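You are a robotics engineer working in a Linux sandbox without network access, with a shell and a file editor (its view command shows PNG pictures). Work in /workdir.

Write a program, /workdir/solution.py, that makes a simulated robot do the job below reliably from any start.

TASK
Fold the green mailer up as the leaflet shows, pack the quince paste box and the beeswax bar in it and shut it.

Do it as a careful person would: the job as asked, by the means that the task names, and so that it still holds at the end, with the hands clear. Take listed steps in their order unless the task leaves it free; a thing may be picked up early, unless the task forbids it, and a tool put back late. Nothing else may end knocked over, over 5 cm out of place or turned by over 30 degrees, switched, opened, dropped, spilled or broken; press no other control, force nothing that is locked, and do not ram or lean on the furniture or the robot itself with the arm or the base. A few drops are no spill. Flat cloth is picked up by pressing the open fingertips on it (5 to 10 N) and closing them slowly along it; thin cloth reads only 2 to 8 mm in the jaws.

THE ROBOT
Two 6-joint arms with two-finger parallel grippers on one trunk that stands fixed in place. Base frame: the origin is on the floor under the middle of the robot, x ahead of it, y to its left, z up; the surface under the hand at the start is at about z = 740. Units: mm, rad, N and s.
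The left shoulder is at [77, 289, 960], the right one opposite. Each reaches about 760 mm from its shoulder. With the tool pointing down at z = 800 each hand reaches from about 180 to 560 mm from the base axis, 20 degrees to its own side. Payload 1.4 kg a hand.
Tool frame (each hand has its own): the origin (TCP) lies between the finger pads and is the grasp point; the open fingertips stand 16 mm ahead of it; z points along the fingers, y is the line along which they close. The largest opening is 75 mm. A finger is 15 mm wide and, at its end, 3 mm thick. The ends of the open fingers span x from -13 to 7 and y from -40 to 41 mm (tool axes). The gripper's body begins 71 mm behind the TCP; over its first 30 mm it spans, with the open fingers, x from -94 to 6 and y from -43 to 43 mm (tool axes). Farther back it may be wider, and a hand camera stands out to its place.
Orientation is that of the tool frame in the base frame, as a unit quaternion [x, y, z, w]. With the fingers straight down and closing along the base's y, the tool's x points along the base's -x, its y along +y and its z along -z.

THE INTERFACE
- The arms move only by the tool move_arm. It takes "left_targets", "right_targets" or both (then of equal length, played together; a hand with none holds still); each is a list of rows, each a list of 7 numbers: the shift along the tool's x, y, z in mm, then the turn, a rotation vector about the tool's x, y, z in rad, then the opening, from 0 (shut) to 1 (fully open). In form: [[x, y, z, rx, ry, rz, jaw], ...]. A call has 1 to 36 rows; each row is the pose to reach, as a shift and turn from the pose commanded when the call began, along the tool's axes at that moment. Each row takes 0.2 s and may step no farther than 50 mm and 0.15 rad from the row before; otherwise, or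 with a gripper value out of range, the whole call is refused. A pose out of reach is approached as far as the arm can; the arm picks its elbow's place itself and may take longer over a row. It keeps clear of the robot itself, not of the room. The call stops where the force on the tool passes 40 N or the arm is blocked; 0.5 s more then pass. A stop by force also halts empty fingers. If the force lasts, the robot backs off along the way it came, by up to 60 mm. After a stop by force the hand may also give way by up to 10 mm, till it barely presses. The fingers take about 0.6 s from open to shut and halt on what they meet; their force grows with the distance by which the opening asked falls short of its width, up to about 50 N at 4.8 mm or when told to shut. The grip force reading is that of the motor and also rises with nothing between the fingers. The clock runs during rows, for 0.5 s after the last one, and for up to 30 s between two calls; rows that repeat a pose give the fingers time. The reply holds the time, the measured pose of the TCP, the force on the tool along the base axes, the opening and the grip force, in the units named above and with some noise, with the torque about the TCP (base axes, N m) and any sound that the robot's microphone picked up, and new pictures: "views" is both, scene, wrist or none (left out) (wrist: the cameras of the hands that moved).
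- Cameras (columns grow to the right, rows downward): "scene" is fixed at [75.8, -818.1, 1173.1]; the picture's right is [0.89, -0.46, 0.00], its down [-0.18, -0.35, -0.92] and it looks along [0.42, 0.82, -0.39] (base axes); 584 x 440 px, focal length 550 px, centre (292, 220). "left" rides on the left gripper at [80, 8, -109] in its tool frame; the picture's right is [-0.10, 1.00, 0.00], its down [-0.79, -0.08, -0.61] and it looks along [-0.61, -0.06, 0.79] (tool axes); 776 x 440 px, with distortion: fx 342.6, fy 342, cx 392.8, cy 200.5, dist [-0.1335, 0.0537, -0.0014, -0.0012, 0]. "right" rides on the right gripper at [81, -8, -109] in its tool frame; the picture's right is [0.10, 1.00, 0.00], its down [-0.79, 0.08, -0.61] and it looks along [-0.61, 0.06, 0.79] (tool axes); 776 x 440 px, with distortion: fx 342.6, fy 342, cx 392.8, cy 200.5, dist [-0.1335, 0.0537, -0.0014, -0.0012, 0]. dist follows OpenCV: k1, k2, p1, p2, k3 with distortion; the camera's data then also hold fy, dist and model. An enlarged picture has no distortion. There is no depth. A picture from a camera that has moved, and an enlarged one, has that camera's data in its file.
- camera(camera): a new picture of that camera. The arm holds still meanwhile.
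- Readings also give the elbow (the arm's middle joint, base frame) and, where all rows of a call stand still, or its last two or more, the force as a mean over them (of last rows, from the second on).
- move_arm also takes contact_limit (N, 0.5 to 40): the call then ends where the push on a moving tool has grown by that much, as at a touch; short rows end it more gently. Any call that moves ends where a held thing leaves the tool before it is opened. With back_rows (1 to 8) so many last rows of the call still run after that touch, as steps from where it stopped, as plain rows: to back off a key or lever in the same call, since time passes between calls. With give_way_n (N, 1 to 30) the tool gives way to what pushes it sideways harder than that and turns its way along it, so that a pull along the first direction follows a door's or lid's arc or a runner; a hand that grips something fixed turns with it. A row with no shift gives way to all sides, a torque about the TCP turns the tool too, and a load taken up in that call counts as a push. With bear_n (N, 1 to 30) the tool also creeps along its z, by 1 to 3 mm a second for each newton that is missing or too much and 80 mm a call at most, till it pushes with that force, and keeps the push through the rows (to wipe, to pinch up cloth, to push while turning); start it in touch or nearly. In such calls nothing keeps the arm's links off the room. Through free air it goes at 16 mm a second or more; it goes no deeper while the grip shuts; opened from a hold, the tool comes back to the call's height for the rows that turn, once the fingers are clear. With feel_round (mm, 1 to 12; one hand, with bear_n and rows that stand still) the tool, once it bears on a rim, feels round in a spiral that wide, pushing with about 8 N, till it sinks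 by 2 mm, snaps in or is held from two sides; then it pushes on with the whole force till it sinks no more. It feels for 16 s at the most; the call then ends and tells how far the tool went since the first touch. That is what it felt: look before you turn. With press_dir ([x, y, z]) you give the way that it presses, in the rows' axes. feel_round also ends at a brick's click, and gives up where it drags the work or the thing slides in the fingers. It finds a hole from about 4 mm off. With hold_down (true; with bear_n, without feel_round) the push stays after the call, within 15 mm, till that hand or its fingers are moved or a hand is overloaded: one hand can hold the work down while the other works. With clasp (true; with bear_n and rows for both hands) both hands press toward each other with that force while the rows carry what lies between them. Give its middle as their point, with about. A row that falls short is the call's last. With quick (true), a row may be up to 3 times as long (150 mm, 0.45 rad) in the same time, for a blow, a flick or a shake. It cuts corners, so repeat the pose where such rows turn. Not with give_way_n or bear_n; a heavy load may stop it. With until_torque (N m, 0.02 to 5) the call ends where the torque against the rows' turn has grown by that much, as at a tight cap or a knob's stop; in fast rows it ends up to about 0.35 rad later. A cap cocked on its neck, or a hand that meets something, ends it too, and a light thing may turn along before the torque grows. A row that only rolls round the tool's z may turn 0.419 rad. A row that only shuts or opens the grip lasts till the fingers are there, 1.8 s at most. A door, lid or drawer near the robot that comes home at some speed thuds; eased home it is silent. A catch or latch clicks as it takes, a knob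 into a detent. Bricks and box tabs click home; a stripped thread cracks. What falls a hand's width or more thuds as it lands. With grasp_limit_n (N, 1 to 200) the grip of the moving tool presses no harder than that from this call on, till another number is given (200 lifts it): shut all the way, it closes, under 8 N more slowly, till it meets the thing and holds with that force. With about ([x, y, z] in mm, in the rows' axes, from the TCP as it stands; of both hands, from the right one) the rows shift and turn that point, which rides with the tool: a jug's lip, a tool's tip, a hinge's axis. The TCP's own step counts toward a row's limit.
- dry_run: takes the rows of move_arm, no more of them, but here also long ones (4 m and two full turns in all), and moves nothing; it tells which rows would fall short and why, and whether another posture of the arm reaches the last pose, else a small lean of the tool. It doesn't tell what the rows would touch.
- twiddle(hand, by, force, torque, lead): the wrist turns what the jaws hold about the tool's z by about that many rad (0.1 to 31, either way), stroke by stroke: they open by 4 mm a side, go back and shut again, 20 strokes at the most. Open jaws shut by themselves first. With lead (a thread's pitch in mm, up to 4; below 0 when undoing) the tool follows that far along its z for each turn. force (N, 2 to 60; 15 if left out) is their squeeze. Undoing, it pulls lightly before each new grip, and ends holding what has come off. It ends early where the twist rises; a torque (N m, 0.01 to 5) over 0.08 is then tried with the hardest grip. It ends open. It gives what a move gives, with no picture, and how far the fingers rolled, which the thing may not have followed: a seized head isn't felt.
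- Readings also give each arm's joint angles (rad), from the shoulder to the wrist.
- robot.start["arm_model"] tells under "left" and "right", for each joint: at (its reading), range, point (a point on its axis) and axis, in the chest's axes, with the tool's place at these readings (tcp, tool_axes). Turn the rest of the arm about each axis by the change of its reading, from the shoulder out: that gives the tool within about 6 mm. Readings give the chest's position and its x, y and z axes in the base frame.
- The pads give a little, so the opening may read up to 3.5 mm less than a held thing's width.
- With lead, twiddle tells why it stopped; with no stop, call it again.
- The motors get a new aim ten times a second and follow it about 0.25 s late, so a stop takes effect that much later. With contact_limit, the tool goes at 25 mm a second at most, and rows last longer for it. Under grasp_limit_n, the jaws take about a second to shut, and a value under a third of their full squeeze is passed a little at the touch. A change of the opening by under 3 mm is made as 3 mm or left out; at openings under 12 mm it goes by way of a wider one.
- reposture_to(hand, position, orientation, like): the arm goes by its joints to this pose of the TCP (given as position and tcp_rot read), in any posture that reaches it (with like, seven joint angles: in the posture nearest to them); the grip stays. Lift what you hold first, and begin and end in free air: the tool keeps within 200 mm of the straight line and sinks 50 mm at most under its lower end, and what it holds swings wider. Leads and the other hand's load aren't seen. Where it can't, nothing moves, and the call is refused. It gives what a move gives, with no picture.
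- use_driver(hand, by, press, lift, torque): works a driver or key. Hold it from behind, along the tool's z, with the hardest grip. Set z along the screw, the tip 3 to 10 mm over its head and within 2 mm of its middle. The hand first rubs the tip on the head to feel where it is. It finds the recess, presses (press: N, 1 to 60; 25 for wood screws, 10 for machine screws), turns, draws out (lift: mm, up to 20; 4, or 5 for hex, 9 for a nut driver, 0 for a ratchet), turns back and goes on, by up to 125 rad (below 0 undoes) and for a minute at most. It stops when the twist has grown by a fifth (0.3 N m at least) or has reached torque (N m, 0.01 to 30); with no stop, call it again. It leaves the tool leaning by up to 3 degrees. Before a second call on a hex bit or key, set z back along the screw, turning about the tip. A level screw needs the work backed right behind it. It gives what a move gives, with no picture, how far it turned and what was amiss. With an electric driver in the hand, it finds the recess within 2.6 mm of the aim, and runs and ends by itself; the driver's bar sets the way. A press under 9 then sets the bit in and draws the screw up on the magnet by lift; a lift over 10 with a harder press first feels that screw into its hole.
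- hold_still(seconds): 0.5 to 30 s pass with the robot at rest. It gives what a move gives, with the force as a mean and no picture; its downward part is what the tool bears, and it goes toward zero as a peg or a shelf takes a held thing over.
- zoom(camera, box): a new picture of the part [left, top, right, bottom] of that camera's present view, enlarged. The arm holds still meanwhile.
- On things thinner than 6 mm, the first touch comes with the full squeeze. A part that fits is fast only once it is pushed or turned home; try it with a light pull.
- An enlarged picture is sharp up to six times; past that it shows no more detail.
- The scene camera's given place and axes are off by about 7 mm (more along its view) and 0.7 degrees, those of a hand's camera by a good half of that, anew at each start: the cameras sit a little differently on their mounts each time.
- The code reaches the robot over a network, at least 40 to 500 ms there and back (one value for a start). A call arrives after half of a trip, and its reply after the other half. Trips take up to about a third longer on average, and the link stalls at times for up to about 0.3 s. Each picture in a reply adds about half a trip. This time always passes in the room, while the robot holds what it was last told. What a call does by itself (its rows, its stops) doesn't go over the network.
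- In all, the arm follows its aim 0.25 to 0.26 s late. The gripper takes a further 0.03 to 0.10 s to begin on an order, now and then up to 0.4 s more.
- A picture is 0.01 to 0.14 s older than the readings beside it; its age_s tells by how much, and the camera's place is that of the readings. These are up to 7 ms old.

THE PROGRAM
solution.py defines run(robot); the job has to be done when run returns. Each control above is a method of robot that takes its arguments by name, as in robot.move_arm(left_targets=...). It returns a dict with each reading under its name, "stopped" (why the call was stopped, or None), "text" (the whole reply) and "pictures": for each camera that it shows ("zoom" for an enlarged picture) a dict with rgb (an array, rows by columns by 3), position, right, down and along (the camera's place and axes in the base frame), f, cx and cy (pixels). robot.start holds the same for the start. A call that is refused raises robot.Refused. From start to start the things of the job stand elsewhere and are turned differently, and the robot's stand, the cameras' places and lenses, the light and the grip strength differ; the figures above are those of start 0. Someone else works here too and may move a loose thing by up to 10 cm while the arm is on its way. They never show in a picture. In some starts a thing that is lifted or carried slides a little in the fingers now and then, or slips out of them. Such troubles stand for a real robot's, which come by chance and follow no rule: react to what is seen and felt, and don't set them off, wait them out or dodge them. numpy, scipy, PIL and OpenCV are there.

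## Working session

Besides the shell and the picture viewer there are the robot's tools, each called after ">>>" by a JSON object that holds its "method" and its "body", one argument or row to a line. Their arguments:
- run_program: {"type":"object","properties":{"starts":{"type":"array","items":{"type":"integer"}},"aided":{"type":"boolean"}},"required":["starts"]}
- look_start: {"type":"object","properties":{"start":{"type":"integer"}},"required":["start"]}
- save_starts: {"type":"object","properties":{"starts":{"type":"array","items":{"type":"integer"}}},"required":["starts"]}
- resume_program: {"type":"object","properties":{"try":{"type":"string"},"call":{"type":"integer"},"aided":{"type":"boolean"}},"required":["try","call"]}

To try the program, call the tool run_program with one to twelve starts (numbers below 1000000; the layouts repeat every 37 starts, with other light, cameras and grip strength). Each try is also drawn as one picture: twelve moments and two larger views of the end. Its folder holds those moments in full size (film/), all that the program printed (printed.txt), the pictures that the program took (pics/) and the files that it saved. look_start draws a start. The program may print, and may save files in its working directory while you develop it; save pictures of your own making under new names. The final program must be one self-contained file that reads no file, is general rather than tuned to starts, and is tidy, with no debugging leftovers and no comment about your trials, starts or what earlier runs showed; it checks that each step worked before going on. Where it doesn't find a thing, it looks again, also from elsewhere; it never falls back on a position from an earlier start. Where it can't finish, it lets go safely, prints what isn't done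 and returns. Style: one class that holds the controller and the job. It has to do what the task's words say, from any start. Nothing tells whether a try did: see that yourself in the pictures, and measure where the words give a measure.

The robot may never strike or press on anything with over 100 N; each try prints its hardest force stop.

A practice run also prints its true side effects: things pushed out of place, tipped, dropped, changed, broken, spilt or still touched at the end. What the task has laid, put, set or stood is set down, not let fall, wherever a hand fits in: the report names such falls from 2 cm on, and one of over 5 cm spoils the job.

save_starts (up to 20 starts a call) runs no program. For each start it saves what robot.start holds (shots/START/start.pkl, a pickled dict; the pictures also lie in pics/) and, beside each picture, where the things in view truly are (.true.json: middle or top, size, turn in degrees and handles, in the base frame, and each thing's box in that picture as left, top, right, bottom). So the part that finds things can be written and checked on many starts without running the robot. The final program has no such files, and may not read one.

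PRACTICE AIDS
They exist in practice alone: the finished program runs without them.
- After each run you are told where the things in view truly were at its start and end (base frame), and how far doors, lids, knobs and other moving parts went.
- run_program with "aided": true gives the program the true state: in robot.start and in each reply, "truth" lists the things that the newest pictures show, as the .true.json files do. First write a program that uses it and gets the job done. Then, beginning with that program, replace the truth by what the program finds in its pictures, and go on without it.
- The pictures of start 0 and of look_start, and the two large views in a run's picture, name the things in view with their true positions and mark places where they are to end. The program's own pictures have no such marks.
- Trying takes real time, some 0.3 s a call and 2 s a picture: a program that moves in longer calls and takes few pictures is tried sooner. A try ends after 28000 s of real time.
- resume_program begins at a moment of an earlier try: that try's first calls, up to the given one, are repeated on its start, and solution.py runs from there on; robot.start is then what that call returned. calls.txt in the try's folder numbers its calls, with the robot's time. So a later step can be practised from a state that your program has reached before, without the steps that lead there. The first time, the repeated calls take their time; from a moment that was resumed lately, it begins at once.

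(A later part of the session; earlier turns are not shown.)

```bash
cd /workdir; cat solution.py; echo ------; cat dev/side_watch.py; echo -----; wc job.py
```

```text
import sys
sys.path.insert(0,'/workdir/dev')
from side_watch import *
def run(robot):
    j=W(robot,('088_start34',369)); j.work([('side',lambda: j.fold_side(1))]); j.zoom('end')
------
from watch import *
class W(Watch):
    tries=0; most=7
    ZOOM_TRACE=Watch.ZOOM_TRACE|{'raise_side','lay_flat'}
    def crease_rim(s,*a):
        r=super().crease_rim(*a); return r
    def lean_on(s,h,f,*a):
        super().lean_on(h,f,*a)
        if f==22: s.zoom('pressed')
    def wait(s,t):
        super().wait(t)
        if t==3: s.zoom('pushed')
    def roll_side(s,*a):
        s.tries+=1
        if s.tries>s.most: raise RuntimeError('enough')
        return super().roll_side(*a)
-----
 1574 10344 82647 job.py
```

```bash
cd /workdir; sed -n 1,420p job.py
```

```text
"""Folds a one-piece card mailer with two arms, packs two goods in it and shuts it.

Lengths are in mm and angles in degrees. The mailer's frame lies under the middle of its base, with u along the
front wall and v toward the lid; s is the sign of u at one of its sides. A pose is (position, rotation, opening)."""
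import re

import cv2
import numpy as np
from scipy import ndimage
from scipy.spatial.transform import Rotation

HANDS = ("left", "right")
SIDE = {"left": 1, "right": -1}
X, Y, Z = np.eye(3)
TABLE = 740.0
CARD = 3.0
OPEN = 75.0
PACKING_TILT = 27.0
STIFFNESS = 4.0  # N/mm, of an arm along z
SAG = np.array([0, 2.0, 2.6, 8.6, 8.6, 0]) / 1000  # of each joint, per mm of lever
FLAW_SPREAD = np.array([1, 1.5, 2, 2.5, 2.5, 2.5, 0.6, 0.6, 4, 4, 4])
MOUNT_SPREAD = np.array([3.5, 3.5, 3.5, 0.35, 0.35, 0.35])

# The gripper's shape in the tool frame.
FINGER = np.array([(5.8, 14.9, -28.8), (5.8, 6.7, -6.8), (5.8, 2.9, 16.2), (4.3, 0, 17.2), (-7.5, 0, 14.2),
                   (-17.7, 0, 2.2), (-37, 0, -27.8), (-47.7, 0, -42.8)])
FINGER_ROOT = np.array([(7, 0, -62), (7, 31, -62), (-70, 0, -62), (-70, 31, -62)])
BODY = np.array([(x, y, z) for x, wide, z in ((-94, 50, -62), (-3, 50, -62), (-94, 50, -100), (-30, 50, -100),
                                              (-74, 30, -230), (-14, 30, -230)) for y in (wide, -wide)], float)

# Each good's length, width and height; its range of hue; its range of hue and least saturation where light pales it.
GOODS = {"quince paste box": (85.0, 48.0, 19.0, (13, 26), (10, 31, 0.53)),
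         "beeswax bar": (78.0, 42.0, 18.0, (33, 54), (43, 66, 0.22))}
CORNERS = np.array([(a, b, c) for a in (0.5, -0.5) for b in (0.5, -0.5) for c in (0.5, -0.5)])

# One half of the flat mailer's outline, and one of the four slots in its base.
HALF = [(0, -124), (95, -124), (125, -119.5), (149.5, -106), (149.5, -60), (164, -60), (164, -56), (232, -53.5),
        (232, 53.5), (164, 56), (164, 60), (149.5, 60), (149.5, 106), (125, 119.5), (87, 125), (109, 134),
        (128.5, 150.5), (142, 174.5), (142, 212.5), (87, 231.5), (87, 238.5), (82.5, 238.5), (82.5, 279),
        (77, 291.5), (64.5, 297), (0, 297)]
OUTLINE = np.array(HALF + [(-u, v) for u, v in HALF[-2:0:-1]], float)
SLOT = [(89.2, 18.5), (89.2, 43), (93.8, 43), (93.8, 18.5)]
EARS = {1: "back ear", -1: "front ear"}


# ---------------------------------------------------------------- geometry

def unit(vector):
    return np.asarray(vector, float) / np.linalg.norm(vector)


def sin(degrees):
    return np.sin(np.radians(degrees))


def cos(degrees):
    return np.cos(np.radians(degrees))


def tan(degrees):
    return np.tan(np.radians(degrees))


def wrap(degrees):
    return (degrees + 180) % 360 - 180


def spin(axis, degrees):
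    return cv2.Rodrigues(np.radians(degrees) * np.asarray(axis, float))[0]


def frame(z, x):
    z = unit(z)
    x = unit(x - z * (x @ z))
    return np.column_stack([x, np.cross(z, x), z])


def tilted(ahead, tilt):
    """A tool that points down, its tips leading along `ahead` by the tilt and its camera behind them."""
    return frame(-Z + ahead * tan(tilt), -ahead)


def leaning(toward, lean, tilt):
    """A tool whose pads face along `toward`, its tips leading that way by `lean` and away from the robot by `tilt`."""
    across = np.cross(toward, Z)
    return spin(across, lean) @ tilted(across * np.sign(across[0]), tilt)


def tip_at(point, tool, jaw=0.0, facing=None):
    """The pose that puts the middle of the fingertips, or the tip of the pad that faces that way, on the point."""
    aside = 0 if facing is None else -np.sign(tool[:, 1] @ facing) * jaw / 2
    return np.asarray(point, float) - tool @ (0, aside, 16), tool, jaw


def along_line(corners, spacing):
    """Points along a line of corners, with the line's direction at each."""
    found = []
    for a, b in zip(corners, corners[1:]):
        count = int(np.linalg.norm(b - a) // spacing)
        found += [(a + (b - a) * (i + 0.5) / count, unit(b - a)) for i in range(count)]
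    return found


# ---------------------------------------------------------------- the arms

def linkage(hand, position, rotation):
    """The arm at this tool pose: a point on each joint's axis, the axes, and how far (rad) it stays from its limits."""
    z = rotation[:, 2]
    foot = np.array([60, 300 * SIDE[hand], 960.0])
    wrist = position - 166.7 * z - 43.8 * rotation[:, 0]
    out = unit((wrist - foot) * (1, 1, 0))
    across = np.array([-out[1], out[0], 0])
    pitch = np.arctan2(z @ out, z[2]) % (2 * np.pi)
    link = out * np.sin(pitch) + Z * np.cos(pitch)
    axis = out * np.cos(pitch) - Z * np.sin(pitch)
    yaw = np.arctan2(z @ across, link @ z)
    roll = np.arctan2(-axis @ rotation[:, 1], axis @ rotation[:, 0])
    shoulder, knuckle = foot + 20 * out, wrist - 74 * link
    r, h = (knuckle - shoulder) @ out, (knuckle - shoulder)[2]
    stretch = (r * r + h * h - 264 ** 2 - 252.2 ** 2) / (2 * 264 * 252.2)
    bend = np.arccos(np.clip(stretch, -1, 1))
    lift = np.arctan2(r, h) - np.arctan2(252.2 * np.sin(bend), 264 + 252.2 * np.cos(bend))
    elbow = shoulder + 264 * (out * np.sin(lift) + Z * np.cos(lift))
    margin = min(bend - 0.2 - max(0, stretch - 1), 1.536 - abs(pitch - lift - bend - 0.24),
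                 1.536 - abs(yaw), 2.059 - abs(roll))
    points = np.array([foot, shoulder, elbow, knuckle, wrist, wrist])
    return points, np.array([Z, across, across, across, axis, z]), margin


def slack(hand, position, rotation):
    """How far the arm stays from its limits and from the trunk at this pose; below 0 where it cannot get there."""
    camera, body = position + rotation @ (87, 0, -119), position + rotation @ (-40, 0, -82)
    trunk = min(max(camera[0] - 195, camera[2] - 885), max(body[0] - 235, body[2] - 900)) / 100
    return min(linkage(hand, position, rotation)[2], trunk)


def arm_error(hand, position, rotation, flaws):
    """The turn and the shift from the tool's pose as read to its true pose.

    The flaws are six joint offsets, two tilts of the arm's foot and that foot's shift; the joints also sag."""
    points, axes, _ = linkage(hand, position, rotation)
    sag = SAG * (np.cross(points[4] + 45 * rotation[:, 2] - points, -Z) * axes).sum(1)
    turns = np.vstack([axes, X, Y]) * np.radians(flaws[:8] + np.r_[sag, 0, 0])[:, None]
    shift = np.cross(turns, position - points[[0, 1, 2, 3, 4, 5, 0, 0]]).sum(0) + flaws[8:]
    return cv2.Rodrigues(turns.sum(0))[0], shift


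# ---------------------------------------------------------------- the mailer

def mailer_net():
    """The panels as they lie flat: name -> (parent, point on the crease, way out from the crease, corners)."""
    def mirrored(*half):
        return [*half, *((-u, v) for u, v in half[::-1])]

    panels = {"base": (None, None, None, mirrored((98.2, -59), (98.2, 59))),
              "front": ("base", (0, -59), -Y, mirrored((95, -59), (95, -124))),
              "back": ("base", (0, 59), Y, mirrored((95, 59), (95, 124))),
              "lid": ("back", (0, 124), Y, mirrored((87, 124), (87, 238.5))),
              "tuck": ("lid", (0, 238.5), Y, mirrored((82.5, 238.5), (82.5, 279), (77, 291.5), (64.5, 297)))}
    ear = [(95, 62), (149.5, 62), (149.5, 106), (125, 119.5), (95, 122)]
    for s in (1, -1):
        for name, parent, corners in (
                ("front ear", "front", [(u, -v) for u, v in ear]),
                ("back ear", "back", ear),
                ("wing", "lid", [(87, 125), (109, 134), (128.5, 150.5), (142, 174.5), (142, 212.5), (87, 231.5)]),
                ("outer", "base", [(98.2, -60), (163.3, -60), (163.3, 60), (98.2, 60)]),
                ("rim", ("outer", s), [(163.3, -56), (170.2, -56), (170.2, 56), (163.3, 56)]),
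                ("inner", ("rim", s), [(170.2, -55), (232, -53.5), (232, 53.5), (170.2, 55)])):
            panels[name, s] = (parent, (s * corners[0][0], 0), s * X, [(s * u, v) for u, v in corners])
    return panels


NET = mailer_net()
CREASES = [(name, parent, np.array([*at, CARD / 2]), np.cross(way, Z))
           for name, (parent, at, way, _) in NET.items() if parent]


def panel_borders():
    """Points along the flat panels' borders: panel numbers, points, outward normals, is a cut edge, is in a slot."""
    def on_crease(point, normal):
        return any(abs((point[:2] - at) @ way[:2]) < 0.5 and abs(normal @ way) > 0.99
                   and np.dot(corners, way[1::-1]).min() < point[:2] @ way[1::-1] < np.dot(corners, way[1::-1]).max()
                   for parent, at, way, corners in NET.values() if parent)

    loops = [(0, [(u * a, v * b) for u, v in SLOT], -1) for a in (1, -1) for b in (1, -1)]
    loops += [(number, corners, 1) for number, (*_, corners) in enumerate(NET.values())]
    found = []
    for number, corners, sense in loops:
        corners = np.array([(*corner, 0) for corner in corners + corners[:1]], float)
        for point, direction in along_line(corners, 4.5):
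            normal = np.cross(direction, Z)
            normal *= sense * np.sign(normal @ (point - corners.mean(0)))
            found.append((number, point, normal, not on_crease(point, normal), sense < 0))
    return tuple(map(np.array, zip(*found)))


PANEL, BORDER, OUTWARD, CUT, IN_SLOT = panel_borders()


def folded(place, angles):
    """Rotations and offsets of all panels in the base frame, for a mailer at (x, y, yaw) with these crease angles."""
    frames = {"base": (spin(Z, place[2]), np.array([*place[:2], TABLE]))}
    for name, parent, hinge, axis in CREASES:
        turn = spin(axis, angles.get(name, 0))
        rotation, offset = frames[parent]
        frames[name] = rotation @ turn, offset + rotation @ (hinge - turn @ hinge)
    return tuple(map(np.array, zip(*frames.values())))


def carried(frames, numbers, points):
    """Points given in the frames of these numbers, in the base frame."""
    return np.einsum("nij,nj->ni", frames[0][numbers], points) + frames[1][numbers]


def first_hit(panels, eye, points):
    """How far toward each point (1: at the point) the line of sight meets card; infinite where it meets none."""
    nearest = np.full(len(points), np.inf)
    for rotation, offset, (*_, corners) in zip(*panels, NET.values()):
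        origin, rays = (eye - offset) @ rotation, (points - eye) @ rotation
        t = (CARD * (origin[2] > CARD / 2) - origin[2]) / rays[:, 2]
        edges = np.roll(corners, -1, 0) - corners
        off = (origin + rays * t[:, None])[:, None, :2] - corners
        sides = edges[:, 0] * off[..., 1] - edges[:, 1] * off[..., 0]
        inside = (t > 0) & ((sides >= 0).all(1) | (sides <= 0).all(1))
        nearest[inside] = np.minimum(nearest, t)[inside]
    return nearest


# ---------------------------------------------------------------- pictures

def sight(picture):
    """A view: the picture, its camera's axes (right, down and along as columns), and what is green or wood in it."""
    axes = Rotation.from_matrix(np.column_stack([picture[k] for k in ("right", "down", "along")])).as_matrix()
    red, green, blue = cv2.split(cv2.GaussianBlur(np.ascontiguousarray(picture["rgb"]).astype("f"), (0, 0), 0.7))
    excess = green - 0.75 * red - 0.25 * blue
    return dict(picture, axes=axes, position=np.array(picture["position"], float), excess=excess,
                green=np.clip((excess / (green + 8) - 0.08) / 0.14, 0, 1), wood=(red > 1.15 * blue + 5) & (excess < 0))


def corrected(view, mount, flaws=None):
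    """The view of a hand's camera, put where that camera truly is."""
    position, axes = view["position"], view["axes"]
    if flaws is not None:
        turn, shift = arm_error(view["hand"], *view["tool"], flaws)
        position, axes = view["tool"][0] + shift + turn @ (position - view["tool"][0]), turn @ axes
    return dict(view, position=position + axes @ mount[:3], axes=axes @ spin(mount[3:], 1))


def project(view, points):
    """The pixels of base-frame points; NaN for points far outside the lens' field."""
    d = (points - view["position"]) @ view["axes"]
    x, y = d[..., 0] / d[..., 2], d[..., 1] / d[..., 2]
    r2 = x * x + y * y
    k1, k2, p1, p2, _ = view.get("dist", np.zeros(5))
    scale = np.where((d[..., 2] > 10) & (r2 < 6), 1 + k1 * r2 + k2 * r2 * r2, np.nan)
    x, y = x * scale + 2 * p1 * x * y + p2 * (r2 + 2 * x * x), y * scale + p1 * (r2 + 2 * y * y) + 2 * p2 * x * y
    return np.stack([view["cx"] + view["f"] * x, view["cy"] + view.get("fy", view["f"]) * y], -1)


def cast(view, pixels, height):
    """Where the pixels' lines of sight meet the level that far over the table."""
    lens = np.array([[view["f"], 0, view["cx"]], [0, view.get("fy", view["f"]), view["cy"]], [0, 0, 1]])
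    rays = cv2.undistortPoints(np.float32(pixels), lens, view.get("dist")).reshape(-1, 2)
    rays = np.insert(rays, 2, 1, axis=1) @ view["axes"].T
    drop = TABLE + height - view["position"][2]
    return np.float32(view["position"][:2] + rays[:, :2] * drop / np.minimum(rays[:, 2:], -0.01))


def sample(image, pixels):
    flat = np.nan_to_num(pixels, nan=-9).reshape(-1, 2)
    return ndimage.map_coordinates(image, flat.T[::-1], float, order=1, cval=np.nan).reshape(pixels.shape[:-1])


def fill_hull(image, pixels):
    pixels = pixels[np.isfinite(pixels[:, 0])]
    if len(pixels):
        cv2.fillConvexPoly(image, cv2.convexHull(np.int32(pixels * 8)), 1, shift=3)


def normals_at(view, points, directions):
    """The picture's normals of edges that run these ways, each to the edge's left."""
    tangent = project(view, points + directions) - project(view, points)
    return tangent[:, ::-1] * (1, -1) / np.linalg.norm(tangent, axis=1)[:, None]


def mailer_outline(view, panels):
    """The border points where green should end in this view: against the background, a slot or a brown cut edge."""
    rotation, eye = panels[0][PANEL], view["position"]
    above = ((eye - panels[1][PANEL]) * rotation[:, :, 2]).sum(1) > CARD / 2
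    flat = BORDER + Z * CARD * above[:, None]
    points = carried(panels, PANEL, flat)
    out = np.einsum("nij,nj->ni", rotation, OUTWARD)
    along = np.cross(out, rotation[:, :, 2]) * np.where(above, 1, -1)[:, None]
    aside = np.cross(along, points - eye)
    aside /= np.linalg.norm(aside, axis=1)[:, None]
    clear = np.isinf(first_hit(panels, eye, points + 2 * aside)) & np.isinf(first_hit(panels, eye, points + 6 * aside))
    brown = IN_SLOT | CUT & (((eye - points) * out).sum(1) > 0.4 * np.linalg.norm(eye - points, axis=1))
    seen = (first_hit(panels, eye, points - 2 * out) > 0.995) & ((aside * out).sum(1) > 0.1)
    normal = normals_at(view, points, along)
    keep = (clear | brown) & seen & np.isfinite(sample(view["green"], project(view, points)) + normal[:, 0])
    return PANEL[keep], flat[keep], normal[keep]


def finger_outline(view, tool):
    """Points on the open fingers' outline, where green should end when they hang over the mailer."""
    found = [found for s in (1, -1) for found in along_line((FINGER + Y * OPEN / 2)[::s] * (1, s, 1), 2.0)]
    points, directions = map(np.array, zip(*found))
    numbers = np.zeros(len(points), int)
    return numbers, points, normals_at(view, carried(tool, numbers, points), directions @ tool[0][0].T)


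def match(view, pixels, normals, reach):
    """Along each normal, the offset of the nearest clear step from green to something else; NaN where there is none."""
    steps = np.arange(-reach - 4, reach + 4.1)
    line = pixels[:, None] + normals[:, None] * steps[:, None]
    green, excess = sample(view["green"], line), sample(view["excess"], line)
    drop = np.nan_to_num((green[:, :-8] + green[:, 2:-6]) / 2 - np.minimum(green[:, 5:-3], green[:, 6:-2]))
    slope = np.nan_to_num(excess[:, 3:-5] - excess[:, 5:-3])
    steps = steps[4:-4]
    best = (drop + 0.1 * slope / (1 + slope.max(1, initial=0)[:, None]) - 0.3 * np.abs(steps) / reach).argmax(1)
    weight = np.maximum(slope, 1e-3) ** 2 * (np.abs(steps - steps[best][:, None]) < 3)
    return np.where(drop[np.arange(len(best)), best] > 0.45, (weight * steps).sum(1) / weight.sum(1), np.nan)


def fit_edges(model, outline, spread, reaches):
    """Robust Gauss-Newton on edges. `model` turns parameters, 0 give or take `spread`, into views and frames.

    Gives the parameters and, for each view, which of its outline points lie on an edge."""
    x = np.zeros(len(spread))
    for reach in reaches:
        views, frames = model(x)
        picks = [outline(view, frames) for view in views]

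        def pixels(x):
            views, frames = model(x)
            return [project(view, carried(frames, *pick[:2])) for view, pick in zip(views, picks)]

        here, normals = pixels(x), np.concatenate([pick[2] for pick in picks])
        matches = [match(view, at, pick[2], reach) for view, at, pick in zip(views, here, picks)]
        slopes = np.column_stack([((np.concatenate(pixels(x + d / 100)) - np.concatenate(here)) * normals).sum(1) * 100
                                  for d in np.diag(spread)])
        usable = np.isfinite(np.concatenate(matches) + slopes.sum(1))
        slopes, offsets = slopes[usable], np.concatenate(matches)[usable]
        step = np.zeros(len(x))
        for scale in (reach, reach / 2, reach / 4, reach / 4):
            weighted = slopes.T / (1 + ((offsets - slopes @ step) / scale) ** 2) / max(2.5, reach / 2) ** 2
            step = np.linalg.solve(weighted @ slopes + np.eye(len(x)), weighted @ offsets - x / spread)
        x = x + step * spread
    return x, [np.abs(offsets) < 2.5 for offsets in matches]


def share(found):
    """The part of an outline that lies on edges; a short outline counts for less."""
    return found.sum() / max(len(found), 70)


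def coverage(views, panels):
    """How well the mailer's silhouette covers what is green in these views and leaves out the rest."""
    points, total = carried(panels, PANEL, BORDER + Z * CARD / 2), 0
    for view in views:
        shape = np.zeros(view["votes"].shape, "u1")
        for pixels in np.split((project(view, points) - 1.5) / 4, np.flatnonzero(np.diff(PANEL)) + 1):
            fill_hull(shape, pixels)
        total += view["votes"][shape > 0].sum()
    return total


def fit_mailer(views, place, angles, free, doubted, stray):
    """Fit the place, good to about `stray`, and the free creases: by the silhouette first, then by the edges.

    A doubted crease is tried through its whole swing. Gives the share of the outline found, the place and the angles."""
    def panels(x):
        return folded(x[:3], {**angles, **dict(zip(free, x[3:]))})

    def score(x):
        return coverage(views, panels(x)) - 14 * np.minimum(np.abs(x - start) / spread, 3).sum()

    rough = start = np.r_[place, [angles.get(name, 0) for name in free]]
    spread = np.r_[stray, stray, stray / 4, [9.0] * len(free)]
    for sweep, steps in enumerate(((0.5, 1, 1.7), (0.3, 0.8, 1.5), (0.15, 0.4, 0.9), (0.1, 0.3))):
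        for name, way in zip([None] * 3 + free * (sweep > 0), np.diag(spread)):
            tried = np.r_[0, steps, np.negative(steps)]
            if name in doubted and sweep < 3:
                tried = np.r_[tried, np.arange(-4, 18) - rough @ way / (way @ way)]
            rough = max(rough + tried[:, None] * way, key=score)
    x, found = fit_edges(lambda x: (views, panels(rough + x)), mailer_outline,
                         np.r_[10, 10, 4, spread[3:]], (30, 20, 12, 6, 4, 4))
    return share(np.concatenate(found)), (rough + x)[:3], dict(zip(free, (rough + x)[3:]))


def search_blank(views):
    """The place (x, y, yaw) where the flat mailer best covers what is green and leaves out what is wood."""
    cell, half = 6.0, 48
    xs, ys = np.arange(-100, 950, cell), np.arange(-650, 650, cell)
    ground = np.stack([*np.meshgrid(xs, ys, indexing="ij"), np.full((len(xs), len(ys)), TABLE + CARD)], -1)
    green, wood = (sum(np.nan_to_num(sample(view[k].astype("f"), project(view, ground))) for view in views)
                   for k in ("green", "wood"))
    green, wood = (np.float32(votes / (green + wood + 0.3)) for votes in (green, wood))
    best = (-np.inf,)
    for yaw in range(0, 360, 4):
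        turn = spin(Z, yaw)[:2, :2]
        shape = np.zeros((2 * half + 1,) * 2, "f")
        cv2.fillPoly(shape, [np.int32(np.round((OUTLINE - (0, 70)) @ turn.T / cell + half)[:, ::-1])], 1)
        ring = cv2.dilate(shape, np.ones((7, 7))) - shape
        score = cv2.matchTemplate(green - wood, shape, cv2.TM_CCORR) - cv2.matchTemplate(green, ring, cv2.TM_CCORR)
        i, j = np.unravel_index(score.argmax(), score.shape)
        best = max(best, (score[i, j], *(np.array([xs[i + half], ys[j + half]]) - turn @ (0, 70)), wrap(yaw)))
    return np.array(best[1:])


def patches(view, name):
    """The pixels of each patch that has a good's colour, and each pixel's vote for or against that good."""
    (low, high), (pale_low, pale_high, pale_rich) = GOODS[name][3:]
    blurred = cv2.GaussianBlur(np.float32(view["rgb"]) / 255, (0, 0), 0.7)
    hue, rich, light = cv2.split(cv2.cvtColor(blurred, cv2.COLOR_RGB2HSV))
    own = ndimage.binary_opening((hue > low) & (hue < high) & (rich > 0.57) & (light > 0.1), np.ones((2, 2)))
    pale = (hue > pale_low) & (hue < pale_high) & (rich > pale_rich) & (light > 0.6)
    label, other = (rich < 0.2) & (light > 0.65), view["wood"] | (view["green"] > 0.5)
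    count, groups = cv2.connectedComponents(cv2.dilate(np.uint8(own), np.ones((9, 9))))
    found = [pixels for group in range(1, count) if len(pixels := np.argwhere(own & (groups == group))[:, ::-1]) >= 40]
```

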